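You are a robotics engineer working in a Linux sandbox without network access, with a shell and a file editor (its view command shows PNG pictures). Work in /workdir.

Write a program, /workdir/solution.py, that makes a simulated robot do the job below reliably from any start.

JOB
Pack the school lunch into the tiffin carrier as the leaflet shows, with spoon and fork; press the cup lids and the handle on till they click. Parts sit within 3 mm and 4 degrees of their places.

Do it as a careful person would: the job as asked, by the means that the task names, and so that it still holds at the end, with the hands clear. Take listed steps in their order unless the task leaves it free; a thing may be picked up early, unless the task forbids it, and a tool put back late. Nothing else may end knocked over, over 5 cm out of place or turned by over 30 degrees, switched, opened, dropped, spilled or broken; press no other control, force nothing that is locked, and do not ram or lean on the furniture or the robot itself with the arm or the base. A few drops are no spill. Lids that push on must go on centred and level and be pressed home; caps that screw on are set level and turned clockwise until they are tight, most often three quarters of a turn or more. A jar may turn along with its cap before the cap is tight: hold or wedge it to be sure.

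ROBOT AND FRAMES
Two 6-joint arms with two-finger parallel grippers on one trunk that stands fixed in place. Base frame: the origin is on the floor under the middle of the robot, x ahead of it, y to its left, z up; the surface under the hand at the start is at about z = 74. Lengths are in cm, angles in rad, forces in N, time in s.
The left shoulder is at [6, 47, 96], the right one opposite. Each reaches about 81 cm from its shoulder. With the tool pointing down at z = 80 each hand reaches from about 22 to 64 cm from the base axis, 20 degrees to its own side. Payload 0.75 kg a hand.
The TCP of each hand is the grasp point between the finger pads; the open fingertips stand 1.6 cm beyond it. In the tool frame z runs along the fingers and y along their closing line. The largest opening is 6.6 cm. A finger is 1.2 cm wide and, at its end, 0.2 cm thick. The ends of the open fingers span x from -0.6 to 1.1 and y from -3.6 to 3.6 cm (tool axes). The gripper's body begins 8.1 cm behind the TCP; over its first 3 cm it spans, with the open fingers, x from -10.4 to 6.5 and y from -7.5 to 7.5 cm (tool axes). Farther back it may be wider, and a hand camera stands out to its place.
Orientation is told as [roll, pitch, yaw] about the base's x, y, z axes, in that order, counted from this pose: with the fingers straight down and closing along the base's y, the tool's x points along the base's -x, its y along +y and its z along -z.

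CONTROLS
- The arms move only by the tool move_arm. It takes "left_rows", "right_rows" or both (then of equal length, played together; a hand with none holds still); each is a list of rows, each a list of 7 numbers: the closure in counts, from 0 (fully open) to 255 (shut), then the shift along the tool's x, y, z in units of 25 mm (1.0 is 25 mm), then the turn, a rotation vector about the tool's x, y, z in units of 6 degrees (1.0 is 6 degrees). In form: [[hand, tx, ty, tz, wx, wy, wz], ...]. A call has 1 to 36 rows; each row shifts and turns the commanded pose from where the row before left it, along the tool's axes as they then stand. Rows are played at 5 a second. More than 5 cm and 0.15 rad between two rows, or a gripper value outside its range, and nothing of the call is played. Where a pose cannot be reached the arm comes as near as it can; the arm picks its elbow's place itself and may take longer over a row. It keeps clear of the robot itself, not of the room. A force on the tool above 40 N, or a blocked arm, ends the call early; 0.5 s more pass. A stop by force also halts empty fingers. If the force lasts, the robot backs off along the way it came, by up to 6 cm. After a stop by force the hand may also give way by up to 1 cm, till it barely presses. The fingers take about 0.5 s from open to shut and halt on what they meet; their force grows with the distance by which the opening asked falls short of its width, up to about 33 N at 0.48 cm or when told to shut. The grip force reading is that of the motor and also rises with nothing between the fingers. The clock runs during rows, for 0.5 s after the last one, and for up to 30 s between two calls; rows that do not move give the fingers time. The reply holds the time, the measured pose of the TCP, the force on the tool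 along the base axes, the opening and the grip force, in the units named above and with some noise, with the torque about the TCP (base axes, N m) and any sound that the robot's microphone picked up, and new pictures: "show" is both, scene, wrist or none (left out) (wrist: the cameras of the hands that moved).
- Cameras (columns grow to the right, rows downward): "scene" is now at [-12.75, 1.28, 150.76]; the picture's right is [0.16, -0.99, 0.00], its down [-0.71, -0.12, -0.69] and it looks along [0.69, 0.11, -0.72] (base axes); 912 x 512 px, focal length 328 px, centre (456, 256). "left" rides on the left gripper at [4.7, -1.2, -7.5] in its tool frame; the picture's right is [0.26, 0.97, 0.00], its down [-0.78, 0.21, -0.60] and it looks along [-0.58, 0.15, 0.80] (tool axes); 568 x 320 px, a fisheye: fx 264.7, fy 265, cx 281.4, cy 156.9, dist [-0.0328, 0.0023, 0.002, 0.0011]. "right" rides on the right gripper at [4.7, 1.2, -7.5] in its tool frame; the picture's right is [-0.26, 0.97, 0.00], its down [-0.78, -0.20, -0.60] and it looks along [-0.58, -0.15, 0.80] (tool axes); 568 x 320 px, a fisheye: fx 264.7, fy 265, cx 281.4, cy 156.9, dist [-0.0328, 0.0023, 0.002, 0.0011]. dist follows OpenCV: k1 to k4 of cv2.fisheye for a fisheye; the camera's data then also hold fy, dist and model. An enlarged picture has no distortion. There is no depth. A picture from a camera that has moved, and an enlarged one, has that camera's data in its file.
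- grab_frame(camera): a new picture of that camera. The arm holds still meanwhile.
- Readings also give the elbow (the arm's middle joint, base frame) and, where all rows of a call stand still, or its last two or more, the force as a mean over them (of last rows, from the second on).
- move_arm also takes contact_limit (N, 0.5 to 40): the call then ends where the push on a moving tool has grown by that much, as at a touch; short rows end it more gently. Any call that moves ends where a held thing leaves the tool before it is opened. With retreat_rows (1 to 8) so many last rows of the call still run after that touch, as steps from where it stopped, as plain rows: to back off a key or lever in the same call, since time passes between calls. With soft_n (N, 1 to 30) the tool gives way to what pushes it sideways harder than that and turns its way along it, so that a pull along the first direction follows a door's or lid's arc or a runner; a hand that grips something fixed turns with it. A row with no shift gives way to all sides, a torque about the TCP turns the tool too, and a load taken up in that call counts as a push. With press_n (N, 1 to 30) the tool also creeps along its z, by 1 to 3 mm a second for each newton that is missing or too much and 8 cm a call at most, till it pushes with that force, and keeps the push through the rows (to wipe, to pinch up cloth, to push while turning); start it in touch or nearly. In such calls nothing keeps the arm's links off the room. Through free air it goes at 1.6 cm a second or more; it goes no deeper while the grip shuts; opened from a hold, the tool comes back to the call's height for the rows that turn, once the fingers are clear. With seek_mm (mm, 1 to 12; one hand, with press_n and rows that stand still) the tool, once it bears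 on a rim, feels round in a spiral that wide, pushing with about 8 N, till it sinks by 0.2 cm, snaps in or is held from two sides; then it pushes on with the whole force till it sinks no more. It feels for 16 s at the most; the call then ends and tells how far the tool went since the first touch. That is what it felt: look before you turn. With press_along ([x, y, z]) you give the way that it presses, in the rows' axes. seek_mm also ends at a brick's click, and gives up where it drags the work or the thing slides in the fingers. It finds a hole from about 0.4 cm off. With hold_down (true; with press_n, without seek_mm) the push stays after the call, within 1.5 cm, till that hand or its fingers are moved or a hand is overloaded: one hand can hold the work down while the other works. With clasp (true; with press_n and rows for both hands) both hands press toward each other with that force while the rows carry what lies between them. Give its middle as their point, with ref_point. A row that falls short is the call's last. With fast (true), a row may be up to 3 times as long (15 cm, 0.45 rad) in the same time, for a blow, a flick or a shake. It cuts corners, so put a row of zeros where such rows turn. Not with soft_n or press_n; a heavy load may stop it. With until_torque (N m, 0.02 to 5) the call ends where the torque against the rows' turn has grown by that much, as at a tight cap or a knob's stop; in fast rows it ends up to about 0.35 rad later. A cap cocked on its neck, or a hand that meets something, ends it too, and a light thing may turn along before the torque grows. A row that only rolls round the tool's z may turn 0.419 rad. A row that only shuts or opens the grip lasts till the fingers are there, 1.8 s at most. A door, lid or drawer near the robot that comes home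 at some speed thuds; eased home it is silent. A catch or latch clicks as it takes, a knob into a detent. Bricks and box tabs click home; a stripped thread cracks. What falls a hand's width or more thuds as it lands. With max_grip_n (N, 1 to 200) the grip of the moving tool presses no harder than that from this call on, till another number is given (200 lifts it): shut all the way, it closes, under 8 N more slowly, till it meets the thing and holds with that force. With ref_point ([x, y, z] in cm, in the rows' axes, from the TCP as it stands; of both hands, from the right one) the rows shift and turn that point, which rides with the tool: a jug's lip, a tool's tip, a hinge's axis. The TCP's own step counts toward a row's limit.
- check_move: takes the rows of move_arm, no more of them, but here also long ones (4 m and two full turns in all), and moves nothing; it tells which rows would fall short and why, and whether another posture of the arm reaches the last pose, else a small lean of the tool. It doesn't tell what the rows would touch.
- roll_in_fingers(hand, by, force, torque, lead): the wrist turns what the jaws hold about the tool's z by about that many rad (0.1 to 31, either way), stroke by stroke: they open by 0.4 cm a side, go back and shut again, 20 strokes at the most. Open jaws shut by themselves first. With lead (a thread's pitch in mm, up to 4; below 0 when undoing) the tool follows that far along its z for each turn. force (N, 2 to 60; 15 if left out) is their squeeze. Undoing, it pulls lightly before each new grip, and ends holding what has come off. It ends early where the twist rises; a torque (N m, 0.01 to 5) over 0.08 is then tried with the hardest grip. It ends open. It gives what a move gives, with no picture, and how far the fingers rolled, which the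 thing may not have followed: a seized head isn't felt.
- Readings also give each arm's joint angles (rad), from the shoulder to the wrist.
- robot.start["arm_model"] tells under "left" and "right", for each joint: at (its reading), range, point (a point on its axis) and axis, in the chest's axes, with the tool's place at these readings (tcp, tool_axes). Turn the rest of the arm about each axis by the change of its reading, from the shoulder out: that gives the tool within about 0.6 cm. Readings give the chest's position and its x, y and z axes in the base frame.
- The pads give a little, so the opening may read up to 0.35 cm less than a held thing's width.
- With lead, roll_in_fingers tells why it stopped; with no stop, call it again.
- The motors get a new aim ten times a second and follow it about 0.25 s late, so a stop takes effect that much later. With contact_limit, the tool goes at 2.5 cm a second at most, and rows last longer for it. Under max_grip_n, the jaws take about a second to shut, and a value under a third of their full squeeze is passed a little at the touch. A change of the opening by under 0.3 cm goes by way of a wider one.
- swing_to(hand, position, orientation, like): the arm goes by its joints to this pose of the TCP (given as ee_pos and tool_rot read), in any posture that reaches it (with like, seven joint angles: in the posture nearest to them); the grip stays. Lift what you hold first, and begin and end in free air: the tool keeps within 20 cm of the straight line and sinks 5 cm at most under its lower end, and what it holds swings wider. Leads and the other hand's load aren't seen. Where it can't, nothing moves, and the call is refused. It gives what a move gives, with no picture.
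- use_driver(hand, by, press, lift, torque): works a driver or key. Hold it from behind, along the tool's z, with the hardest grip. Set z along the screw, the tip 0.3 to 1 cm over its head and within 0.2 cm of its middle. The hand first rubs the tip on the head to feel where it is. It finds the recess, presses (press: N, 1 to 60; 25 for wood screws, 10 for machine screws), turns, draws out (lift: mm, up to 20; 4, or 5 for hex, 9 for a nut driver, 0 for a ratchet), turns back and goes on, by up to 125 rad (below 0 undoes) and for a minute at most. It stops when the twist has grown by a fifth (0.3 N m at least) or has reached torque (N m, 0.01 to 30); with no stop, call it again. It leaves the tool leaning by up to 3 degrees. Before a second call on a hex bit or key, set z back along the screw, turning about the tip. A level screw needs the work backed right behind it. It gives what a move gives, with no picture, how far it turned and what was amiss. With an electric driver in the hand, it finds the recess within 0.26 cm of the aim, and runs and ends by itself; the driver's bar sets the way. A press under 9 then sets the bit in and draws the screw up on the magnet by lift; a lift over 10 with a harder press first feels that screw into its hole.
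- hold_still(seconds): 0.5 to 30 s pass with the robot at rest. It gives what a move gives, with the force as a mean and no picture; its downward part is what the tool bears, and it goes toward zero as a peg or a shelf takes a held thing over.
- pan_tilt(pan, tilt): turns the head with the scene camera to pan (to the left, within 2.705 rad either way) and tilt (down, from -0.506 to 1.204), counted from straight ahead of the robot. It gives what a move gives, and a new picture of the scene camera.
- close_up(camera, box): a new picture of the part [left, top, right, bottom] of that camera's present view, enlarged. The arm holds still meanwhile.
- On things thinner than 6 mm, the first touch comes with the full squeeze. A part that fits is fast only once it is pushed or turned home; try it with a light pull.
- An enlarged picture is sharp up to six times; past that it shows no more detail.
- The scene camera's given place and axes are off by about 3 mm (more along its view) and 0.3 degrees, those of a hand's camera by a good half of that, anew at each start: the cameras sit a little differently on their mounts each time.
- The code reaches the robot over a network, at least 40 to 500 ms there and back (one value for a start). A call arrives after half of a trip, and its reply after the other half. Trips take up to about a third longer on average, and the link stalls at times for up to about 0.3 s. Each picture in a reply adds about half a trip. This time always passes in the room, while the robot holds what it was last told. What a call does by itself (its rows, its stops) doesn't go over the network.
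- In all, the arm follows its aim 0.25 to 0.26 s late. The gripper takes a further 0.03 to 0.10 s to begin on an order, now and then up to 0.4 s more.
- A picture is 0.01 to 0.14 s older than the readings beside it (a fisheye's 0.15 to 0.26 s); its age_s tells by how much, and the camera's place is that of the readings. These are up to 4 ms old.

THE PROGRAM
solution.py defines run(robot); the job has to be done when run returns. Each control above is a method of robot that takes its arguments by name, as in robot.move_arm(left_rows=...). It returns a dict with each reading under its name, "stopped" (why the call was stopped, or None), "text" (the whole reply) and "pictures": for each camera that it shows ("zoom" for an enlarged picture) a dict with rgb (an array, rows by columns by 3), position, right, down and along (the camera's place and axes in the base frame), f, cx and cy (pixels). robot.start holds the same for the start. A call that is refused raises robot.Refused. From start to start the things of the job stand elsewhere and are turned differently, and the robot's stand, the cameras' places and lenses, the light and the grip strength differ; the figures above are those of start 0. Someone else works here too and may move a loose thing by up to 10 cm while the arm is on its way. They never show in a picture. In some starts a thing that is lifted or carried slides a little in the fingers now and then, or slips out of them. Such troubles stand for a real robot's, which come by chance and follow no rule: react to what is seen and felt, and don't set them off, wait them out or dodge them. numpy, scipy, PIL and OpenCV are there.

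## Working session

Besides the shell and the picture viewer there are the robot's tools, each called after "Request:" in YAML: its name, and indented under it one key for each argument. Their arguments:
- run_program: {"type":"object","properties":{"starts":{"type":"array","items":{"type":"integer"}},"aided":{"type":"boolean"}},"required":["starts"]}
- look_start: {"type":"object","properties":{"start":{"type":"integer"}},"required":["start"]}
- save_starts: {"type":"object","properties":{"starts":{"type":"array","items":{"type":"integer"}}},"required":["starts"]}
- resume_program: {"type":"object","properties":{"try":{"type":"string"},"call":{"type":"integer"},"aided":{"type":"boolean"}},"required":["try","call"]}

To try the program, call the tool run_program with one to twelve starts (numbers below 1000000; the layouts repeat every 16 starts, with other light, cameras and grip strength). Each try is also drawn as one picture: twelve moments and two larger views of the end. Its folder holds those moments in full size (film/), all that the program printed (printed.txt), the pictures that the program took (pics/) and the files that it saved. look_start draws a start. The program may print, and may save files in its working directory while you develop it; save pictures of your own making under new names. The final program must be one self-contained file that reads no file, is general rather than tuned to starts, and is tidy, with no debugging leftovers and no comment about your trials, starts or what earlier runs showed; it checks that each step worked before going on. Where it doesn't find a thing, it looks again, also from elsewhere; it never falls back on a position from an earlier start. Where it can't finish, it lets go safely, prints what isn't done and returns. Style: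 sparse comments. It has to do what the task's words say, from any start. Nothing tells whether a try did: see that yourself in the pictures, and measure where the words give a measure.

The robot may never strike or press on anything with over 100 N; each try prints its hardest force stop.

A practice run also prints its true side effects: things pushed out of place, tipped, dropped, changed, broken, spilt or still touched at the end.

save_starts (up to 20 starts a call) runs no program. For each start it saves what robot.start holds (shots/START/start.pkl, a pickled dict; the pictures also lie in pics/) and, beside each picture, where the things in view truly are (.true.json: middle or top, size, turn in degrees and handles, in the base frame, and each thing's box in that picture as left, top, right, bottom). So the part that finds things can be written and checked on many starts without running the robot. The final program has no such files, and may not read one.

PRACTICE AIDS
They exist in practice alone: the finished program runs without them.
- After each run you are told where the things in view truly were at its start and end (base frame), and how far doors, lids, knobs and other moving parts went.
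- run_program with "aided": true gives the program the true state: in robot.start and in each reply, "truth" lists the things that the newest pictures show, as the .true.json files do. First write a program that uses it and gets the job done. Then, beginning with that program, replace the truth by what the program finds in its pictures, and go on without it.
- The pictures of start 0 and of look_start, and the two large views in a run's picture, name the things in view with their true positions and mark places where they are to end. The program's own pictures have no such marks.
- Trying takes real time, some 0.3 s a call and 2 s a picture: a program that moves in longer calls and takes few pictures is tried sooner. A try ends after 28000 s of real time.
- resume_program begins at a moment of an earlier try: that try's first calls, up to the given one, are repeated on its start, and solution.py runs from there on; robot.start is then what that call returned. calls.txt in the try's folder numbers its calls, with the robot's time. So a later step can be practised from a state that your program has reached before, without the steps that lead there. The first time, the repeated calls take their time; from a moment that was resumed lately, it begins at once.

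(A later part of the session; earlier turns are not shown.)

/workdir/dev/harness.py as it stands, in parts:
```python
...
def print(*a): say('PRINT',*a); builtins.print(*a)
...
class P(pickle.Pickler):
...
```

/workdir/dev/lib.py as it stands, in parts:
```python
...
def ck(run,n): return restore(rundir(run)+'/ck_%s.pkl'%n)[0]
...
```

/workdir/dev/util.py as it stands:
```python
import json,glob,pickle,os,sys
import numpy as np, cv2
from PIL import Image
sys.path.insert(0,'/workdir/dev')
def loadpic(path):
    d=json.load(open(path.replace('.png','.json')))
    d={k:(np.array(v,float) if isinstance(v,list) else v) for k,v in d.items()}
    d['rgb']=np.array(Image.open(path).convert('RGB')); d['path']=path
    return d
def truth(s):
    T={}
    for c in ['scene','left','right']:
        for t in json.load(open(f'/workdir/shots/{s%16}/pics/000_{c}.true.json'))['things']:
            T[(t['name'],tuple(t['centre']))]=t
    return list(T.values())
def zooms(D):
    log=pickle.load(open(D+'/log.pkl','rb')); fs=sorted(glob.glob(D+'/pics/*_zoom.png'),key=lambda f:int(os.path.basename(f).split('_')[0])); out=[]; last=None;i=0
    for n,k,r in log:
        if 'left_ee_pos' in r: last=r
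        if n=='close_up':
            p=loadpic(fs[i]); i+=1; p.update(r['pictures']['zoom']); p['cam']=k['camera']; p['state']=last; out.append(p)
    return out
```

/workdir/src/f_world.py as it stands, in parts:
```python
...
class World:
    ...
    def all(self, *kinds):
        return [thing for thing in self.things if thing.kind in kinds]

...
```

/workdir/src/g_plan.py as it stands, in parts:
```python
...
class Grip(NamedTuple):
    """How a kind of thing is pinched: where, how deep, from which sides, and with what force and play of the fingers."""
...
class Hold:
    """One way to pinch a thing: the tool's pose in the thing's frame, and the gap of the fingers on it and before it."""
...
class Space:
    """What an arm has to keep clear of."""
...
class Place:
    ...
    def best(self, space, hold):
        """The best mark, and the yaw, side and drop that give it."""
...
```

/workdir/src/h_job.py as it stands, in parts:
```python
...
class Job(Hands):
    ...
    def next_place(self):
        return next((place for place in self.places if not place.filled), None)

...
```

```bash
cd /workdir; sed -n 330,540p src/h_job.py; cat dev/harness.py; cat build.py
```

```text
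TRIES = 10
POOR = -1.9


class Job(Hands):
    def __init__(self, robot):
        super().__init__(robot)
        self.places = []
        for kind, base, offset, entry in LEAFLET:
            base = next((place for place in self.places if place.kind == base), None)
            self.places.append(Place(kind, shift(*offset), None, base, entry))

    def begin(self):
        """Finds the things, and measures the errors of the arms and cameras on them."""
        world = self.world
        for arm in self.arms[::-1]:
            arm.swing(arm.joints(flat(*PARKED[arm.side]) @ DOWN))
        world.turn_head()
        views = [world.scene()]
        world.survey(views)
        for focus in itertools.product((36, 58), (-5, 22, 48), [TABLE]):
            if any(map(world.lacking, COUNTS)):
                world.survey([world.scene(np.array(focus), 4)])
        world.map_room()
        for arm in self.arms[::-1]:
            own = [world.hand(arm, calibrated=False) for _ in self.lookouts(arm)]
            calibrate_roughly(arm, own, world.things)
            views += own
            self.park(self.right)
        adjust(views, [world.standing(thing, 1.0) for thing in world.things], cameras=[world.head, *self.arms], reach=0.8)
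        for view in views[1:]:
            world.survey([view])
        missing = [kind for kind in COUNTS if world.lacking(kind) and kind != "tray"]
        if missing:
            raise GiveUp(f"I can't find: {', '.join(missing)}")
        world.sort_cutlery(views)
        world.map_room()
        frame = world.frame()
        frame.pose = flat(*frame.pose[:3, 3], wrap(yaw_of(frame.pose) + np.pi / 4, np.pi) - np.pi / 4)
        for place in self.places:
            place.frame = frame

    def search(self):
        """Looks for the lost things: from the head, then from the hands."""
        world = self.world

        def look(views):
            return all([world.find_again(thing, views) for thing in world.things if thing.lost])
        if not any(thing.lost for thing in world.things) or look([world.scene()]):
            return
        for arm in self.arms:
            self.park(arm)
        if look([world.scene()]) or look([world.scene(apply(world.frame().pose, UP * 8), 4)]):
            return
        for arm in self.arms:
            if any(look([world.hand(arm)]) for _ in self.lookouts(arm)):
                return self.park(self.right)
            self.park(arm)
        needed = [thing.kind for thing in world.things if thing.lost and thing.kind not in ("tray", "stand")]
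        if needed:
            raise GiveUp(f"I can't find: {', '.join(needed)}")
        for thing in world.things:
            thing.lost = False

    def make_way(self):
        """Fetches a frame that stands too far off, or a thing that the stack would shut in; tells whether it moved one."""
        frame, seen = self.world.frame(), set()
        if not self.world.riders(frame) and apart(frame.pose, shift(*self.left.shoulder)) > HANDY and self.relay(frame):
            return True
        for i, place in enumerate(self.places):
            stack = [Thing(lower.kind, lower.pose).dots() for lower in self.places[:i] if lower.entry == STACKED and not lower.filled]
            for thing in self.world.all(place.kind):
                if stack and thing not in seen and apart(thing.pose, frame.pose) < 20:
                    seen.add(thing)
                    if not self.takers(thing, stack, least=-1.2) and self.relay(thing, place, stack=stack):
                        return True
        return False

    def fill(self, place):
        world, arm, goal = self.world, self.left, place
        if arm.load and arm.load is not place.thing:
            self.set_down(arm)
        if place.entry == STACKED and not place.thing and place.tries < TRIES / 2 and self.make_way():
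            return
        if not arm.load:
            used, marks = [other.thing for other in self.places if other is not place], {}
            things = [place.thing] if place.thing else [thing for thing in world.all(place.kind) if thing not in used]
            goal = place.thing and place.close_by(place.thing) or place
            lift = CRUISE if goal is place else goal.entry.rise
            choices = [(*choose_hold(Space(world, arm, [thing]), thing, goal, None, lift, marks), thing) for thing in things]
            mark, hold, thing = max(choices, key=first)
            if not hold and goal is not place:
                print(f"The {place.kind} may be a little off, and the fingers can't get at it.")
                place.filled = thing.packed = True
                return
            if mark < POOR and goal is place and self.relay(thing, place, mark):
                return
            if not hold:
                raise GiveUp(f"the {thing.kind} is out of reach")
            self.take(arm, thing, hold, lift)
            place.thing = thing
        way = self.way_in(arm, goal) or goal is not place and (goal.yaws[0], (), 0.3)
        if not way:
            return self.set_down(arm)
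        self.link.clicked = False
        self.put(arm, goal, way)
        place.filled, place.checked = True, False
        if place.entry.clicks:
            self.fasten(arm, place)
        self.inspect(arm, place)

    def fasten(self, arm, place):
        """Sees to it that a part has clicked home; a cup and its lid are one thing from then on."""
        thing, place.filled = place.thing, False
        if not thing.clicked:
            self.measure(arm, [place])
            if thing.lost or place.error(thing)[0] > 0.4:
                raise Trouble(f"the {place.kind} is not on its seat")
            self.press(arm, thing)
        if not thing.clicked:
            raise Trouble(f"the {place.kind} has not clicked")
        place.filled = True
        if place.base:
            cup = place.base.thing
            cup.kind, cup.shape = "closed cup", SHAPES["closed cup"]
            self.world.things.remove(thing)

    def measure(self, arm, places):
        """Fits the parts in these places anew; gives the places whose parts are off or don't show clearly."""
        world, things = self.world, [place.thing for place in places]
        for place, thing in zip(places, things):
            thing.pose = flat(*thing.pose[:2, 3], place.pose[2, 3], yaw_of(thing.pose))
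        groups = [seated(place.thing, place.entry) for place in places]
        views = world.close_views(arm, things[0])
        world.fit(arm, views, [world.standing(thing, 0.12) for thing in self.footing(places[0])] + groups, 0.5)
        doubtful = []
        for place, thing, group in zip(places, things, groups):
            clear = group.count >= SEEN and group.support > 0.5
            if not clear:
                group.undo()
            coloured = thing.kind in PATCHES and patch_share(views, thing.kind, thing.pose, set(world.things) - {thing}) > 0.45
            thing.lost = group.count >= SEEN and group.support < 0.38 and not coloured
            if thing.lost or not place.holds(thing) or not clear and place is places[0]:
                doubtful.append(place)
        return doubtful

    def inspect(self, arm, place):
        """Measures the part just placed and its neighbours in the open tin; what is off is to be placed again."""
        place = place.base if place.kind == "cup lid" else place
        places = [place] + [other for other in self.places if other.filled and other is not place
                            and not other.entry.guide and other.base is place.base and not place.entry.guide]
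        if self.measure(arm, places) and self.overlook(arm, place.thing if place.entry.guide else place.base.thing):
            self.measure(arm, places)
        for other in places:
            thing = other.thing
            other.filled = not thing.lost and (other.holds(thing) or thing.clicked)
            thing.packed = other.filled
            if other.filled:
                thing.pose = flat(*thing.pose[:2, 3], other.pose[2, 3], yaw_of(thing.pose))
                other.checked = True

    def attempt(self, step, *arguments):
        try:
            self.search()
            step(*arguments)
        except Trouble as trouble:
            print(f"Trying again: {trouble}.")
            self.recover(trouble)

    def recover(self, trouble):
        for _ in range(3):
            try:
                for arm in self.arms:
                    self.back_off(arm, isinstance(trouble, Slipped))
                if self.right.load:
                    self.set_down(self.right)
                return self.park(self.right)
            except Trouble as more:
                trouble = more

    def next_place(self):
        return next((place for place in self.places if not place.filled), None)

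    def pack(self, place):
        place.tries += 1
        if place.tries > TRIES:
            raise GiveUp(f"the {place.kind} does not get to its place")
        self.attempt(self.fill, place)

    def finish(self):
        for arm in self.arms:
            try:
                if arm.load:
                    self.set_down(arm)
                self.park(arm)
            except (Trouble, GiveUp) as why:
                print(f"The {arm.side} hand is not clear: {why}.")


def run(robot):
    job = Job(robot)
    try:
        job.begin()
        while job.next_place():
            job.pack(job.next_place())
    except (Trouble, GiveUp) as why:
        print(f"Stopping: {why}.")
    job.finish()
    left = [place.kind for place in job.places if not place.filled]
    print(f"Not packed: {', '.join(left)}." if left else "The lunch is packed.")


# ================================================================ development harness
import json, os, pickle, time, traceback, sys, builtins
from PIL import Image
np.set_printoptions(linewidth=200, suppress=True, precision=2)
CFG = json.load(open('/workdir/dev/cfg.json'))
class D: n=0; t=0; pic=0; job=None; log=[]; truth={}; f=None; base=0; ck=0
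def say(*a):
    D.f.write('%4d %6.1f ' % (D.n, D.t) + ' '.join(str(x) for x in a) + '\n'); D.f.flush()
def print(*a): say('PRINT',*a); builtins.print(*a)
class Rec:
    def __init__(s, robot): s.r=robot; s.start=robot.start; s.Refused=robot.Refused
    def __getattr__(s, name):
        def f(**k):
            r=getattr(s.r,name)(**k); D.n+=1; D.t=r.get('t',D.t)
            D.log.append((D.n,name,k,{a:b for a,b in r.items() if a not in('pictures','truth')}))
            if r.get('truth'): D.truth=r['truth']
            odd=[l for l in r['text'].splitlines() if not l.startswith(('t:','left_','right_','chest','head pan','left joints','right joints')) and 'times; it has' not in l and l.strip() and l!='taken']
            if r.get('stopped') or odd: say('REPLY',name,r.get('stopped'),' / '.join(odd)[:400])
            return r
        return f
def fmt(T): x=untwist(T); return '[%.2f %.2f %.2f | %.1f %.1f %.1f]'%(*x[:3],*np.degrees(x[3:]))
def overlay(view,things,others,margin=45):
    im=np.clip(cv2.cvtColor(view.hsv,cv2.COLOR_HSV2RGB)*255,0,255).astype(np.uint8); allp=[]
    for t in things:
        m=view.outline(t,others)
        if len(m)==0: continue
        P,u,n=view.normals(t.pose,m); o,s=view.peaks(u,n,m[:,9:],3); ok=((s>.2)&(abs(o)<np.maximum(1.1,.06*view.f/view.depth(P))[:,None])).any(1); allp.append(u)
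        for p,g in zip(u,ok): im[int(p[1]+.5),int(p[0]+.5):int(p[0]+.5)+2]=(0,255,0) if g else (255,0,255)
    if allp and view.size[0]>900:
        u=np.vstack(allp); a=max(int(u[:,0].min())-margin,0); im=im[:,a:int(u[:,0].max())+margin]
    return np.pad(im,((0,max(0,512-im.shape[0])),(0,0),(0,0)))[:512]
def wrap_method(cls,name,before=None,after=None):
    old=getattr(cls,name)
    def new(self,*a,**k):
        c=before(self,*a,**k) if before else None
        r=old(self,*a,**k)
        if after: after(self,r,c,*a,**k)
        return r
    setattr(cls,name,new)
class P(pickle.Pickler):
    def persistent_id(s,o):
        if isinstance(o,Shape): return ('shape',[k for k,v in SHAPES.items() if v is o][0])
        if isinstance(o,Solid): return ('solid',o.planes,o.corners)
        if isinstance(o,(Grip,Entry)): return ('tuple',type(o).__name__,tuple(o))
        if isinstance(o,type) and o.__name__ in globals() and globals()[o.__name__] is o and o.__module__==Job.__module__: return ('cls',o.__name__)
def _prefit(w,arm,views,groups,*a,**k):
    if CFG.get('dump',1):
        P(open('f%04d.pkl'%D.n,'wb'),protocol=1).dump(dict(side=arm.side,views=[dict(call=v.call,state=v.state,blockers=v.blockers,owner=v.owner) for v in views],groups=groups,things=w.things,a=a,truth=D.truth,tool=arm.pose()))
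def _fit(w,r,c,arm,views,groups,*a,**k):
    D.pic+=1; name='f%04d'%D.n
    Image.fromarray(np.hstack([overlay(v,[t for g in groups for t in g.things],w.things) for v in views])).save(name+'.jpg',quality=88)
    G=groups if len(groups)<7 else [g for g in groups if g.count>=25 and (g.support<.45 or np.abs(g.errors[:2]).max()>.25)]
    say('  fit',name,'cam',fmt(twist(views[0].owner.errors)),*['%s %.2f/%d %s'%(g.things[0].kind,g.support,g.count,fmt(twist(g.errors))) for g in G])
wrap_method(World,'fit',_prefit,_fit)
wrap_method(View,'__init__',lambda v,*a,**k:setattr(v,'call',D.n))
def _settle(arm,r,n0,T,point=(0,0,0),**k):
    m=arm.miss(T,point); say('  settle',r,D.n-n0,'[%.2f %.2f %.2f | %.1f %.1f %.1f]'%(*m[:3],*np.degrees(m[3:])))
wrap_method(Arm,'settle',lambda *a,**k:D.n,_settle)
def _move(arm,r,c,T,*a,**k):
    m=arm.miss(T); say('  move z%.1f'%(T[2,3]-TABLE),'[%.2f %.2f %.2f | %.1f %.1f %.1f]'%(*m[:3],*np.degrees(m[3:])),'F',arm.reading('force'))
wrap_method(Arm,'move',None,_move)
wrap_method(Arm,'send',None,lambda arm,r,c,*a,**k:arm.push and say('  push',arm.push,arm.pose()[:3,3],'F',arm.reading('force'),'gap',arm.gap))
wrap_method(Arm,'shut',None,lambda arm,r,c,*a:say('  shut',arm.gap,arm.reading('finger_force')))
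wrap_method(Hands,'take',lambda j,arm,t,h,*a:say('TAKE',arm.side,t.kind,t.pose[:3,3],'lean %.0f w %.1f/%.1f'%(np.degrees(np.pi-lean_of(h.tool)),h.width,h.wide)),lambda j,r,c,arm,t,h,*a:say('  grip off',fmt(arm.grip@h.tool),'gap',arm.gap))
wrap_method(Hands,'put',lambda j,arm,p,w:say('PUT',arm.load.kind,p.pose[:3,3],'way %.2f'%w[0],w[1],w[2]))
wrap_method(Hands,'lower',None,lambda j,r,c,arm,p,w,ab,aside:say('  lower',r,aside))
def _inspect(j,r,c,arm,p):
    say('PLACED',p.kind,p.filled,'try',p.tries)
def _err(pl,r,c,t):
    if sys._getframe(2).f_code.co_name in('holds','lower') and sys._getframe(3).f_code.co_name!='inspect': say('  error',t.kind,(inv(pl.pose)@t.pose)[:3,3],'aside %.2f h %.2f lean %.1f yaw %.1f'%(*r[:2],*np.degrees(r[2:])))
wrap_method(Place,'error',None,_err)
wrap_method(Job,'inspect',None,_inspect)
wrap_method(World,'find_again',lambda w,t,v:t.pose,lambda w,r,c,t,v:say('FIND',t.kind,r,c[:3,3],'->',t.pose[:3,3]))
TN={'tiffin carrier frame':'frame','tiffin carrier lid':'lid','boiled egg half':'egg','sweet rice fritter':'fritter','tiffin spoon':'spoon','tiffin fork':'fork','carrier handle':'handle'}
def tell_truth(job):
    if not D.truth: return
    T=D.truth; F=[t for t in T if 'frame' in t['name']]
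    if not F: return
    f=job.world.frame(); F=F[0]; y0=yaw_of(f.pose); y=y0+wrap(np.radians(F['yaw'])-y0,np.pi); Q=inv(flat(*F['centre'][:2],TABLE,y)); o=['frame %s yaw %.1f tilt %.1f mine %s %.1f'%(F['centre'],F['yaw'],F['tilt'],f.pose[:2,3],np.degrees(y0))]
    T=sorted([t for t in T if t is not F and np.hypot(*apply(Q,t['centre'])[:2])<9],key=lambda t:-t['centre'][2])
    for t in T[:6]:
        o.append('%s %s z%s yaw %.0f tilt %.0f'%(TN.get(t['name'],t['name']),apply(Q,t['centre'])[:2],np.array(t['foot_top_z'])-TABLE,np.degrees(wrap(np.radians(t['yaw'])-y)),t['tilt']))
    say('TRUTH',' | '.join(o))
def checkpoint(job):
    tell_truth(job)
    rob,w=job.link.robot,job.world; job.link.robot=None; now=job.link.now; job.link.now={k:v for k,v in now.items() if k!='pictures'}
    keep=w.whole.hsv,w.whole.lab,w.whole.filled; w.whole.hsv=w.whole.lab=w.whole.filled=None
    P(open('ck_%d.pkl'%D.n,'wb'),protocol=1).dump((job,D.n)); job.link.robot=rob; job.link.now=now; w.whole.hsv,w.whole.lab,w.whole.filled=keep
    pickle.dump(D.log,open('log.pkl','wb'))
    say('CHECKPOINT',D.n,'done',sum(p.filled for p in job.places),'cpu %.0f'%time.process_time(),time.strftime('%H:%M'),'MB',__import__('resource').getrusage(0).ru_maxrss//1024)
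def restore(path):
    class U(pickle.Unpickler):
        def persistent_load(s,p):
            if p[0]=='solid': o=Solid.__new__(Solid); o.planes,o.corners=p[1:]; return o
            return SHAPES[p[1]] if p[0]=='shape' else globals()[p[1]](*p[2]) if p[0]=='tuple' else globals()[p[1]]
    return U(open(path,'rb')).load()
def _begin(j,r,c):
    for a in j.arms: say('calib',a.side,np.degrees(a.errors[:6]),a.errors[6:9],a.errors[12:15])
    say('wall %.1f'%j.world.wall,' '.join('%s(%.1f,%.1f,%.0f)'%(t.kind,*t.pose[:2,3],np.degrees(yaw_of(t.pose))) for t in j.world.things))
wrap_method(Job,'begin',None,_begin)
wrap_method(World,'survey',None,lambda w,r,c,v:(any(map(w.lacking,COUNTS)) or D.n<8) and say('survey lacking',[k for k in COUNTS if w.lacking(k)],'cpu %.0f'%time.process_time(),' '.join('%s %.2f'%(t.kind[:4],t.score) for t in w.things)))
def run(robot):
    D.f=open('log.txt','w'); rec=Rec(robot); job=None
    try:
        try:
            if CFG.get('resume') and robot.start['t']>0:
                job,D.n=restore(CFG['resume']); job.link.robot=rec; job.link.now=robot.start
                if CFG.get('script'): exec(open(CFG['script']).read(),{**globals(),'job':job})
            else:
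                job=Job(rec); job.begin()
                job.places=[p for p in job.places if p.kind not in CFG.get('skip',())]
                checkpoint(job)
            while job.next_place() and job.places.index(job.next_place())<CFG.get('stop',99) and time.process_time()<CFG.get('cpu',1500):
                job.pack(job.next_place()); checkpoint(job)
        except (Trouble,GiveUp) as why: print('Stopping:',why)
        if CFG.get('stop',99)>90: job.finish()
        print('left:',[p.kind for p in job.places if not p.filled])
        if D.truth: job.world.scene(apply(job.world.frame().pose,UP*10),3); tell_truth(job)
    except BaseException:
        say(traceback.format_exc()[-1500:]); builtins.print(traceback.format_exc()[-300:])
    pickle.dump(D.log,open('log.pkl','wb'))
import glob,sys,json
src=''.join(open(f).read() for f in sorted(glob.glob('/workdir/src/*.py')))
if sys.argv[1:2]!=['final']:
    src+=open('/workdir/dev/harness.py').read()
    json.dump(eval('dict(%s)'%','.join(sys.argv[1:])),open('/workdir/dev/cfg.json','w'))
open('/workdir/solution.py','w').write(src); compile(src,'s','exec')
```

```bash
cd /workdir/dev; export OMP_NUM_THREADS=1 OPENBLAS_NUM_THREADS=1; cat lib.py; cat t54.py; cat t55.py; cat t53.py; ls ../runs | tail -12
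```

```text
import glob,sys,os,pickle,time,json
sys.path.insert(0,'/workdir/dev')
for _f in sorted(glob.glob('/workdir/src/*.py')): exec(compile(open(_f).read(),_f,'exec'))
from util import loadpic,truth,zooms
from PIL import Image
np.set_printoptions(linewidth=200,suppress=True,precision=2)
def show(view,things,others=(),k=1,crop=None):
    im=np.clip(cv2.cvtColor(view.hsv,cv2.COLOR_HSV2RGB)*255,0,255).astype(np.uint8); im=cv2.resize(im,None,fx=k,fy=k,interpolation=cv2.INTER_CUBIC)
    allp=[]
    for t in things:
        m=view.outline(t,[*things,*others])
        if len(m)==0: continue
        P,u,n=view.normals(t.pose,m); o,s=view.peaks(u,n,m[:,9:],3); ok=((s>.2)&(abs(o)<np.maximum(1.1,.06*view.f/view.depth(P))[:,None])).any(1); allp.append(u)
        for p,g in zip((u+.5)*k-.5,ok): im[int(p[1]+.5):int(p[1]+.5)+1+(k>1.9),int(p[0]+.5):int(p[0]+.5)+1+(k>1.9)]=(0,255,0) if g else (255,0,255)
    if crop and allp:
        u=np.vstack(allp)*k; a=np.maximum(u.min(0)-crop,0).astype(int); b=(u.max(0)+crop).astype(int); im=im[a[1]:b[1],a[0]:b[0]]
    return im
def sheet(ims,path='/workdir/pics/a.png',W=1600):
    rows=[[]]
    for im in ims:
        if sum(i.shape[1]+4 for i in rows[-1])+im.shape[1]>W and rows[-1]: rows.append([])
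        rows[-1].append(im)
    R=[np.hstack([np.pad(i,((0,max(j.shape[0] for j in r)-i.shape[0]),(0,4),(0,0))) for i in r]) for r in rows]
    w=max(i.shape[1] for i in R); Image.fromarray(np.vstack([np.pad(i,((0,4),(0,w-i.shape[1]),(0,0))) for i in R])).save(path)
KIND={'tiffin carrier frame':'frame','tiffin carrier lid':'lid','boiled egg half':'egg','sweet rice fritter':'fritter','tiffin spoon':'spoon','tiffin fork':'fork','carrier handle':'handle'}
def true_things(s):
    out=[]
    for t in truth(s):
        k=KIND.get(t['name'],t['name'])
        if k not in SHAPES: continue
        c=t['centre']; z=t['foot_top_z'][0] if t['tilt']<4 else c[2]-SHAPES[k].height/2
        out.append(Thing(k,flat(c[0],c[1],z,np.radians(t['yaw']))))
    return out
def Head(): return Camera([0.35, 0.35, 0.6, 0.006, 0.006, 0.006])
class FakeRobot:
    class Refused(Exception): pass
    def __init__(s,start): s.start=start
def restore(path):
    class U(pickle.Unpickler):
        def persistent_load(s,p):
            if p[0]=='solid': o=Solid.__new__(Solid); o.planes,o.corners=p[1:]; return o
            return SHAPES[p[1]] if p[0]=='shape' else globals()[p[1]](*p[2]) if p[0]=='tuple' else globals()[p[1]]
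    return U(open(path,'rb')).load()
def rundir(run): return glob.glob('/workdir/runs/%s'%run+'*'*('_' not in run))[0]
def ck(run,n): return restore(rundir(run)+'/ck_%s.pkl'%n)[0]
@functools.lru_cache(None)
def picfiles(run):
    log=pickle.load(open(rundir(run)+'/log.pkl','rb')); cs=[e[0] for e in log if e[1] in('close_up','grab_frame','pan_tilt')]
    fs=sorted(glob.glob(rundir(run)+'/pics/*.png'),key=lambda f:int(os.path.basename(f).split('_')[0])); return dict(zip(cs[::-1],fs[::-1]))
def picture(run,call):
    f=picfiles(run)[call]; p=loadpic(f); return straightened(p) if 'dist' in p else p
def fitcase(run,n):
    """views, groups and things just before the fit at call n"""
    d=restore(rundir(run)+'/f%04d.pkl'%n); d['views']=[View(picture(run,v['call']),v['owner'],v['state'],v['blockers']) for v in d['views']]; return d
def fmt(T): x=untwist(T); return '[%.2f %.2f %.2f | %.1f %.1f %.1f]'%(*x[:3],*np.degrees(x[3:]))
def draw_solid(im,view,solid,pose,k=1):
    for planes in solid.planes:
        P=solid.corners[np.abs((planes[:,:3]@solid.corners.T+planes[:,3:]).max(0))<2e-3]
        cv2.polylines(im,[cv2.convexHull(np.int32((view.project(apply(pose,P))+.5)*k))],True,(0,255,255),1)
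    return im
def plan_view(world,k=6,extra=()):
    im=np.full((70*k,135*k,3),255,np.uint8); px=lambda p:(int((90-p[1])*k),int((90-p[0])*k))
    for x in range(20,91,10): cv2.line(im,px((x,90)),px((x,-45)),(220,220,220)); cv2.putText(im,str(x),px((x,90)),0,.4,(0,0,0))
    for y in range(-40,91,10): cv2.line(im,px((90,y)),px((20,y)),(220,220,220)); cv2.putText(im,str(y),px((21,y)),0,.4,(0,0,0))
    c=world.clutter
    for p in c[np.argsort(c[:,2])]: h=min(1,(p[2]-74)/30); cv2.circle(im,px(p),k//2,(int(255*h),int(200*(1-h)),int(255*(1-h))),-1)
    for t in world.things:
        for p in t.dots(): cv2.circle(im,px(p),0,(0,0,0),-1)
    return im
def played(run,job,call,side='left'):
    """commanded tool poses (true frame) of a call, rebuilt backwards from its final reading"""
    log=pickle.load(open(rundir(run)+'/log.pkl','rb')); e=[e for e in log if e[0]==call][0]; arm=job.arms[side=='right']
    job.link.now=e[3]; T=arm.read_pose(); out=[]
    for row in e[2][side+'_rows'][::-1]:
        out.append(arm.solve(T)); T=T@inv(twist(np.array(row[1:])*np.repeat([2.5,np.radians(6)],3)))
    return [arm.solve(T)]+out[::-1]
def logof(run): return pickle.load(open(rundir(run)+'/log.pkl','rb'))
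def begin_views(run):
    n=min(int(f.split('_')[-1][:-4]) for f in glob.glob(rundir(run)+'/ck_*')); J=ck(run,n); W=J.world; V=[]; now=J.link.now
    for c,name,k,r in logof(run):
        if c>n: break
        if 'left_ee_pos' in r: J.link.now=r
        if name=='pan_tilt': pass
        elif name=='close_up' and not V: V.append(W.scene_view(picture(run,c)))
        elif name=='grab_frame':
            a=J.arms[k['camera']=='right']; V.append(View(picture(run,c),a,a.read_joints(),[(a.solid(pieces=3),inv(a.eye()))]))
    J.link.now=now
    return J,V
import sys,re,glob
for run in sorted(glob.glob('/workdir/runs/02[12]_*')):
    L=open(run+'/log.txt').read().splitlines(); i=0
    idx=[i for i,l in enumerate(L) if 'TAKE' in l]+[len(L)]
    for a,b in zip(idx,idx[1:]):
        if 'fritter' not in L[a]: continue
        B=L[a:b]; g=lambda k:[l for l in B if k in l]
        m=re.search(r'\[(.*)\] lean (\d+) w (\S+)',L[a]); z=float(m[1].split()[2])
        shut=g('shut'); off=g('grip off'); put=g('PUT'); err=g('error fritter'); pr=[l for l in g('PRINT') if 'again' in l]
        last=[l for l in B[:B.index(g('lower')[0])] if 'settle' in l][-1] if g('lower') else ''
        print(run[-7:].replace('start',''),L[a][:4],'z%.0f l%s w%s'%(z,m[2],m[3][:3]),'gap',shut and shut[0].split()[3],off and off[0].split('off')[1].split('|')[0],'d'+put[0].split()[-1] if put else '',last[12:].replace('settle','').split('|')[0].strip(),err and err[0].split('fritter')[1].split('h ')[0],'FAIL' if pr else '')
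from lib import *
for run in sys.argv[1:]:
    J,V=begin_views(run); W=J.world; stand=W.all('stand')[0]; s=int(run.split('start')[1])
    T={t.kind:t for t in true_things(s)}; others=[t for t in W.things if t.kind not in CUTLERY]; ims=[]
    for side in (-1,1):
        pair=[Thing(kind, stand.pose @ shift(0, side * y, 0.6)) for kind, y in zip(CUTLERY, (SLOT, -SLOT))]
        right=apart(pair[0].pose,T['spoon'].pose)<3
        groups=[slotted(p,p.pose) for p in pair]; adjust(V,groups,others,reach=.5)
        print(run,'RIGHT' if right else 'wrong',['%.2f/%d'%(g.support,g.count) for g in groups],'head',['%.2f'%edge_share(V,p,others+pair,lambda m:m[:,2]>9) for p in pair],' '.join('%.2f'%np.mean([edge_share([v],p,others+pair,lambda m:m[:,2]>9) for p in pair]) for v in V))
        if right: ims=[show(v,pair,others,2,30) for v in V if len(v.outline(pair[0],others))>10]
    if len(sys.argv)==2: sheet([i for i in ims if i.shape[0]<600 and i.shape[1]<900])
from lib import *
class Halt(Exception): pass
def take(self,arm,thing,hold,*a): print('  take',arm.side,thing.kind,thing.pose[:3,3],'lean %.0f w %.1f'%(np.degrees(np.pi-lean_of(hold.tool)),hold.width),sys._getframe(1).f_locals.get('best',[0])[0],sys._getframe(1).f_locals['stop'].pose[:2,3] if 'stop' in sys._getframe(1).f_locals else ''); raise Halt
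Hands.take=take; Hands.park=lambda *a:None
for run in sys.argv[1:]:
    J=ck(run,27); t0=time.time()
    if '7' in run: J.world.frame().pose=flat(59.8,19.5,74,0-1.59)
    try: J.fill(J.next_place())
    except Halt: pass
    print(run,time.time()-t0)
020_start0
020_start5
020_start8
021_start0
021_start11
021_start7
022_start1
022_start11
022_start2
022_start3
022_start4
022_start7
```

```bash
cd /workdir/dev; export OMP_NUM_THREADS=1 OPENBLAS_NUM_THREADS=1; timeout 300 python3 t54.py | cut -c1-200 | head -60
```

```text
_0  355 z74 l8 w3.3 gap 3.13  [-0.12 -0.05 -0.15  d0.4 True 1 [0.03 0.03 0.02  [0.39 0.21 0.04] aside 0.44  
_0  387 z85 l22 w3.1 gap 2.79  [-0.22 -0.15 0.06  d0.2 True 3 [-0.04 0.01 0.02  [-0.06  0.14  0.07] aside 0.15  
_0  411 z74 l15 w3.3 gap 3.28  [0.05 -0.06 -0.27  d0.4 False 3 [0.01 -0.05 -0.16  [-0.16  0.03  0.03] aside 0.16  
_0  438 z74 l15 w3.3 gap 2.98  [-0.01 0.00 0.18  d0.7 True 1 [-0.03 -0.02 -0.03  [-0.07  0.05  0.02] aside 0.09  
_0  467 z74 l30 w3.5 gap 3.38  [0.07 -0.09 -0.10  d0 True 1 [0.08 0.04 0.10 [] 
_0  491 z74 l8 w3.3 gap 2.96  [0.04 -0.06 0.06  d0.7 True 1 [0.07 0.03 -0.05  [-0.04 -0.06  0.03] aside 0.08  
_1  288 z74 l8 w3.3 gap 2.98  [0.05 -0.00 0.15  d0.4 True 1 [0.05 0.01 -0.11  [-0.19 -0.17  0.01] aside 0.26  
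_1  322 z85 l22 w3.1 gap 2.51 []   [] FAIL
_1  337 z74 l15 w3.3 gap 3.29  [-0.01 0.00 -0.21  d0.4 True 0 [-0.00 0.04 -0.11  [-0.06  0.03  0.01] aside 0.07  
_1  368 z74 l22 w3.3 gap 3.42  [-0.05 -0.02 -0.35  d0.7 True 1 [-0.03 0.02 0.05  [0.   0.12 0.01] aside 0.12  
_1  399 z85 l8 w3.3 gap 3.87 []   [] FAIL
_1  412 z85 l15 w3.3 gap 3.79 []   [] FAIL
_1  433 z74 l15 w3.3 gap 3.17  [0.01 0.03 -0.07  d0.4 False 3 [-0.08 0.01 -0.10  [-0.08  0.07  0.04] aside 0.11  
11  342 z74 l15 w3.3 gap 3.12  [-0.01 -0.01 0.00  d0.4 True 2 [0.05 0.03 -0.02  [0.03 0.06 0.04] aside 0.07  
11  368 z74 l22 w3.3 gap 3.03 []   [] FAIL
11  383 z74 l22 w3.3 gap 2.7 []   [] FAIL
11  397 z74 l22 w3.3 gap 3.09 []   [] FAIL
11  411 z74 l22 w3.3 gap 3.19 []   [] FAIL
11  426 z74 l22 w3.3 gap 3.02 []   [] FAIL
11  442 z74 l22 w3.3 gap 3.12 []   [] FAIL
11  458 z74 l22 w3.3 gap 3.38  [0.32 -0.05 -0.68  d1.8 False 3 [-0.11 0.09 0.01  [-0.12  0.32  0.03] aside 0.34  
11  492 z85 l22 w3.3 gap 3.26 []   [] FAIL
11  508 z85 l22 w3.3 gap 2.94  [-0.06 -0.00 0.17  d0.7  [] FAIL
11  529 z74 l8 w3.3 gap 3.26  [-0.09 0.01 -0.25  d0.4 True 3 [-0.04 -0.04 0.01  [-0.09  0.01  0.05] aside 0.09  
11  557 z74 l22 w3.3 gap 3.23 []   [] FAIL
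11  572 z74 l30 w3.5 gap 3.38  [-0.11 -0.03 -0.10  d0 True 1 [0.03 0.00 0.03 [] 
11  594 z74 l8 w3.3 gap 3.01  [0.05 0.03 0.14  d0.7 False 3 [0.26 -0.14 0.29  [-0.19 -0.28  0.04] aside 0.34  
_2   27 z74 l15 w3.3 gap 2.87  [-0.26 -0.02 0.23  d0 True 2 [-0.01 -0.08 0.02 [] 
_2  355 z74 l15 w3.3 gap 2.89  [0.12 -0.03 0.24  d0.7 True 3 [0.04 -0.05 -0.00  [0.09 0.19 0.04] aside 0.21  
_2  389 z85 l22 w3.1 gap 3.05  [0.21 -0.21 0.02  d0.2 False 3 [0.02 0.09 0.07  [0.29 0.05 0.07] aside 0.29  
_2  415 z85 l15 w3.1 gap 2.98  [-0.47 -0.09 0.05  d0.4 True 2 [0.07 -0.01 -0.02  [0.7  0.26 0.04] aside 0.75  
_2  443 z85 l22 w3.1 gap 2.9  [-0.22 0.01 0.03  d0.4 True 3 [-0.01 -0.04 -0.02  [-0.06 -0.04  0.04] aside 0.07  
_2  470 z74 l8 w3.3 gap 3.27  [-0.19 -0.02 -0.36  d1.0 False 3 [0.00 -0.03 0.16  [-0.14  0.07  0.07] aside 0.16  
_2  502 z74 l15 w3.3 gap 3.07  [-0.11 -0.03 -0.03  d0.4 True 1 [0.06 -0.05 -0.01  [-0.14 -0.05  0.04] aside 0.15  
_2  528 z74 l15 w3.3 gap 3.29  [0.02 -0.00 -0.20  d0.4 False 3 [-0.11 -0.03 0.00  [-0.06  0.14  0.06] aside 0.15  
_2  566 z85 l22 w3.1 gap 2.7  [0.16 -0.06 0.23  d0 True 0 [-0.03 -0.06 -0.10  [-0.1   0.    0.03] aside 0.10  
_3  328 z74 l8 w3.3 gap 3.08 []   [] FAIL
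_3  342 z74 l8 w3.3 gap 3.01  [-0.07 0.00 0.04  d0.4 True 1 [0.03 -0.06 0.07  [0.25 0.21 0.03] aside 0.32  
_3  375 z85 l22 w3.1 gap 2.9 []   [] FAIL
_3  394 z85 l22 w3.1 gap 3.27  [0.22 -0.06 0.05  d0.4  [] FAIL
_3  412 z74 l15 w3.3 gap 3.2  [-0.06 0.01 -0.14  d0.4 True 0 [0.00 -0.01 0.05  [-0.15  0.05  0.05] aside 0.15  
_3  443 z74 l15 w3.3 gap 3.35  [-0.17 0.08 -0.37  d0.7 True 2 [-0.02 -0.04 0.06  [-0.11  0.04  0.09] aside 0.12  
_3  473 z85 l15 w3.3 gap 3.64 []   [] FAIL
_3  491 z85 l15 w3.1 gap 2.81  [0.11 0.00 -0.10  d0.7 True 2 [0.02 0.01 0.03  [0.38 0.18 0.1 ] aside 0.42  
_3  521 z74 l15 w3.3 gap 3.21  [0.06 0.02 -0.05  d0.4  [] FAIL
_3  544 z85 l22 w3.1 gap 2.09 []   [] FAIL
_4  325 z74 l15 w3.3 gap 3.03  [-0.01 -0.03 0.03  d0.4 True 3 [-0.00 0.03 0.00  [0.05 0.11 0.03] aside 0.12  
_4  355 z74 l15 w3.3 gap 3.25  [-0.06 0.01 -0.16  d0.4 False 3 [-0.10 0.02 0.03  [-0.06  0.11  0.03] aside 0.13  
_4  386 z74 l15 w3.3 gap 3.17  [-0.07 -0.01 -0.01  d0.4 False 3 [0.05 -0.02 0.18  [-0.02  0.33 -0.  ] aside 0.33  
_4  419 z74 l15 w3.3 gap 3.14  [-0.13 -0.01 -0.06  d0.4 True 2 [0.03 -0.04 0.10  [-0.05 -0.03  0.03] aside 0.05  
_7  329 z74 l8 w3.3 gap 3.13  [-0.07 -0.05 -0.14  d0.4 True 0 [0.04 -0.06 0.04  [0.   0.17 0.05] aside 0.17  
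_7  354 z74 l15 w3.3 gap 3.26  [-0.08 -0.06 -0.21  d0.4 True 0 [-0.02 0.00 0.03  [-0.15  0.01  0.03] aside 0.15  
_7  383 z74 l8 w3.3 gap 3.24  [-0.04 -0.05 -0.27  d0.4 True 0 [0.07 -0.00 0.05  [-0.03 -0.15  0.04] aside 0.16  
_7  409 z74 l15 w3.3 gap 3.36  [-0.10 -0.03 -0.36  d0.4 True 1 [0.02 -0.02 0.09  [-0.04 -0.02  0.04] aside 0.04  
```

```bash
cd /workdir/dev; cat t21.py; grep -n "fritter" ../runs/022_start7/log.txt | grep -E "TAKE|PUT" | head; ls ../runs/022_start7/ck_*; grep -E "TAKE|PUT|PRINT|FIND" ../runs/022_start7/log.txt | tail -22 | cut -c1-170
```

```text
# planner dry run on true layouts
from lib import *
def job_for(s):
    J=Job(FakeRobot(pickle.load(open(f'/workdir/shots/{s}/start.pkl','rb')))); W=J.world
    for a in J.arms:
        q=a.joints(flat(*PARKED[a.side])@DOWN); a.goal=q; a.read_joints=(lambda q=q:q)
    W.things=true_things(s); f=W.frame(); y=wrap(yaw_of(f.pose)+np.pi/4,np.pi)-np.pi/4; f.pose=flat(*f.pose[:3,3],y)
    yy,zz=np.meshgrid(np.arange(0,46,1.5),np.arange(0,28,1.5)); D=np.c_[73.4-yy.ravel()*.14+zz.ravel()*.5,yy.ravel(),74+zz.ravel()]
    xx,zz=np.meshgrid(np.arange(26,80,1.5),np.arange(0,33,1.5)); W.clutter=D; W.wall=69. if s==5 else 64.2
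    for p in J.places: p.frame=f
    return J
if __name__=='__main__':
  for s in map(int,sys.argv[1:]):
    J=job_for(s); W=J.world; L=J.left; o=[]; t0=time.time()
    si=J.shut_in(); o.append('shut:%s'%(si and si[0].kind))
    for P in J.places:
        k=P.kind; c=[t for t in W.all(k) if not t.packed]
        if not c: c=[Thing(k,flat(*J.free_spots(Thing(k,flat(36,12)))[0]))]; W.things+=c
        t=c[0]; S=Space(W,L,[t]); m,h=choose_hold(S,t,P); tag=''
        if h is None:
            tag='R'+('l' if choose_hold(S,t)[1] else 'r' if choose_hold(Space(W,J.right,[t]),t)[1] else '!!!')
            m,h=max((choose_hold(S,t,P,flat(*J.free_spots(t)[0],t.pose[2,3],y)) for y in (0,1.57)),key=first)
        if h is None: o.append(k[:3]+' NONE')
        else:
            b=P.best(S,h); o.append('%s%s %.1f l%.0f'%(k[:3],tag,m,np.degrees(np.pi-lean_of(h.tool)))+(' d%.1f'%b[1][2] if b[1][2] else '')+(' w%.1f'%h.width if k in('egg','spoon','fork','fritter') else ''))
        t.pose=P.pose; t.packed=True; P.thing=t
    print(s,'%.0fs'%(time.time()-t0),' | '.join(o),flush=True)
292: 329  621.4 TAKE left fritter [29.02 47.03 74.16] lean 8 w 3.3/5.1
303: 341  667.6 PUT fritter [57.02 20.47 85.18] way 3.67 () 0.4
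319: 354  686.0 TAKE left fritter [35.14 20.21 74.2 ] lean 15 w 3.3/5.1
330: 367  733.6 PUT fritter [57.01 24.89 85.18] way 0.17 () 0.4
347: 383  755.3 TAKE left fritter [41.54 45.39 74.21] lean 8 w 3.3/5.1
358: 395  794.1 PUT fritter [52.64 20.46 85.18] way 2.62 () 0.4
375: 409  812.6 TAKE left fritter [49.22 58.43 74.25] lean 15 w 3.3/5.1
386: 421  842.9 PUT fritter [52.55 24.84 85.18] way 1.57 () 0.4
../runs/022_start7/ck_121.pkl
../runs/022_start7/ck_141.pkl
../runs/022_start7/ck_169.pkl
../runs/022_start7/ck_192.pkl
../runs/022_start7/ck_217.pkl
../runs/022_start7/ck_243.pkl
../runs/022_start7/ck_27.pkl
../runs/022_start7/ck_270.pkl
../runs/022_start7/ck_298.pkl
../runs/022_start7/ck_329.pkl
../runs/022_start7/ck_354.pkl
../runs/022_start7/ck_383.pkl
../runs/022_start7/ck_409.pkl
../runs/022_start7/ck_437.pkl
../runs/022_start7/ck_460.pkl
../runs/022_start7/ck_489.pkl
../runs/022_start7/ck_524.pkl
../runs/022_start7/ck_528.pkl
../runs/022_start7/ck_533.pkl
../runs/022_start7/ck_538.pkl
../runs/022_start7/ck_542.pkl
../runs/022_start7/ck_557.pkl
../runs/022_start7/ck_562.pkl
../runs/022_start7/ck_576.pkl
../runs/022_start7/ck_579.pkl
../runs/022_start7/ck_589.pkl
../runs/022_start7/ck_629.pkl
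../runs/022_start7/ck_64.pkl
../runs/022_start7/ck_668.pkl
../runs/022_start7/ck_95.pkl
 538 1043.9 PRINT Trying again: something has been moved.
 538 1043.9 TAKE left spoon [31.3  -9.29 74.61] lean 65 w 2.8/4.6
 542 1055.6 FIND frame True [75.2  22.78 73.98] -> [64.   19.58 73.98]
 542 1055.6 PRINT Trying again: something has been moved.
 542 1055.6 TAKE left spoon [31.31 -9.3  74.66] lean 30 w 2.8/4.6
 553 1072.2 PUT spoon [57.33 15.94 82.48] way 3.14 (-1.8, 0, 0.4) 0
 557 1084.0 PRINT Trying again: the frame is not where it was.
 558 1084.0 FIND frame True [62.94 18.82 73.98] -> [54.94 22.42 73.98]
 558 1084.0 PUT spoon [52.38 15.27 82.48] way 0.00 (-0.7, 3, 0.4) 0.6
 562 1099.1 PRINT Trying again: the frame is not where it was.
 563 1099.1 FIND frame True [55.69 22.39 73.98] -> [54.89 22.79 73.98]
 563 1099.1 PUT spoon [55.31 15.2  82.48] way 0.00 (-0.7, 3, 0.4) 0
 575 1115.8 PRINT Trying again: the spoon has slid in the fingers.
 576 1119.1 PUT spoon [56.41 15.1  82.48] way 0.00 (-0.7, 3, 0.4) 0.6
 579 1121.2 PRINT Trying again: the spoon has slid in the fingers.
 579 1121.2 PUT spoon [56.51 15.03 82.48] way 0.00 (-0.7, 3, 0.4) 0.6
 588 1131.7 PRINT Trying again: the frame is not where it was.
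 590 1134.9 FIND frame True [55.67 22.57 73.98] -> [55.27 22.57 73.98]
 590 1134.9 PUT spoon [56.38 15.06 82.48] way 0.00 (-0.7, 3, 0.4) 0.6
 629 1180.9 TAKE left fork [37.81 -9.23 74.59] lean 30 w 2.2/4.0
 643 1199.2 PUT fork [54.11 29.82 82.48] way 0.00 (1.8, 0, 0.4) 0
 669 1240.3 PRINT left: []
```

```bash
cd /workdir/dev; export OMP_NUM_THREADS=1 OPENBLAS_NUM_THREADS=1; cat > t56.py <<'E'
from lib import *
for run,n in (('022_start7',329),('022_start7',409),('022_start4',419)):
    J=ck(run,n); W=J.world; P=J.next_place(); P.entry=P.entry._replace(drops=tuple(np.arange(0,2,.1)))
    t=[t for t in W.all('fritter') if not t.packed][0]; S=Space(W,J.left,[t])
    for z,depth in ((2.0,.2),(1.6,.25),(1.45,.25),(1.45,.35),(1.45,.5)):
        o=[]
        for lean in (0,8,15,22,30,40):
            g=Grip(z,depth,(3.4,3.4),(lean,),6,.35)
            b=max((P.best(S,Hold(g,s*lean,0,1.8)) for s in (1,-1)),key=first)
            o.append('l%d %.2f d%.1f'%(lean,b[0],b[1][2]) if b[1] else 'l%d -'%lean)
        print(run,n,z,depth,' | '.join(o))
E
timeout 550 python3 t56.py
```

```text
022_start7 329 2.0 0.2 l0 -1.92 d1.3 | l8 -1.09 d0.7 | l15 -1.07 d0.6 | l22 -1.05 d0.7 | l30 -1.04 d0.7 | l40 -1.75 d1.2
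022_start7 329 1.6 0.25 l0 -2.35 d1.7 | l8 -1.54 d1.1 | l15 -1.52 d1.0 | l22 -1.47 d1.1 | l30 -1.47 d1.1 | l40 -2.21 d1.7
022_start7 329 1.45 0.25 l0 -2.50 d1.9 | l8 -1.70 d1.3 | l15 -1.67 d1.2 | l22 -1.63 d1.3 | l30 -1.62 d1.3 | l40 -2.36 d1.8
022_start7 329 1.45 0.35 l0 -2.59 d1.9 | l8 -1.82 d1.4 | l15 -1.78 d1.2 | l22 -1.67 d1.3 | l30 -1.66 d1.3 | l40 -2.50 d1.9
022_start7 329 1.45 0.5 l0 -2.84 d1.9 | l8 -1.97 d1.5 | l15 -1.96 d1.6 | l22 -1.75 d1.4 | l30 -1.75 d1.3 | l40 -3.08 d1.9
022_start7 409 2.0 0.2 l0 -1.93 d1.5 | l8 -1.18 d0.6 | l15 -1.00 d0.5 | l22 -1.41 d0.8 | l30 -2.15 d1.5 | l40 -
022_start7 409 1.6 0.25 l0 -2.38 d1.9 | l8 -1.63 d1.1 | l15 -1.44 d0.9 | l22 -1.85 d1.0 | l30 -2.61 d1.9 | l40 -
022_start7 409 1.45 0.25 l0 -2.60 d1.9 | l8 -1.78 d1.2 | l15 -1.59 d1.1 | l22 -2.02 d1.4 | l30 -2.84 d1.9 | l40 -
022_start7 409 1.45 0.35 l0 -2.86 d1.9 | l8 -1.90 d1.3 | l15 -1.65 d1.2 | l22 -2.05 d1.4 | l30 - | l40 -
022_start7 409 1.45 0.5 l0 - | l8 -2.07 d1.6 | l15 -1.74 d1.2 | l22 -2.18 d1.6 | l30 - | l40 -
022_start4 419 2.0 0.2 l0 -1.94 d1.5 | l8 -1.15 d0.7 | l15 -0.90 d0.5 | l22 -1.03 d0.5 | l30 -1.66 d1.0 | l40 -
022_start4 419 1.6 0.25 l0 -2.40 d1.9 | l8 -1.59 d1.1 | l15 -1.34 d1.0 | l22 -1.46 d0.9 | l30 -2.12 d1.5 | l40 -
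022_start4 419 1.45 0.25 l0 -2.63 d1.9 | l8 -1.75 d1.2 | l15 -1.48 d1.1 | l22 -1.61 d1.1 | l30 -2.27 d1.6 | l40 -
022_start4 419 1.45 0.35 l0 -2.91 d1.9 | l8 -1.86 d1.3 | l15 -1.55 d1.2 | l22 -1.65 d1.1 | l30 -2.38 d1.7 | l40 -
022_start4 419 1.45 0.5 l0 - | l8 -2.09 d1.5 | l15 -1.66 d1.2 | l22 -1.76 d1.1 | l30 -2.53 d1.9 | l40 -
```

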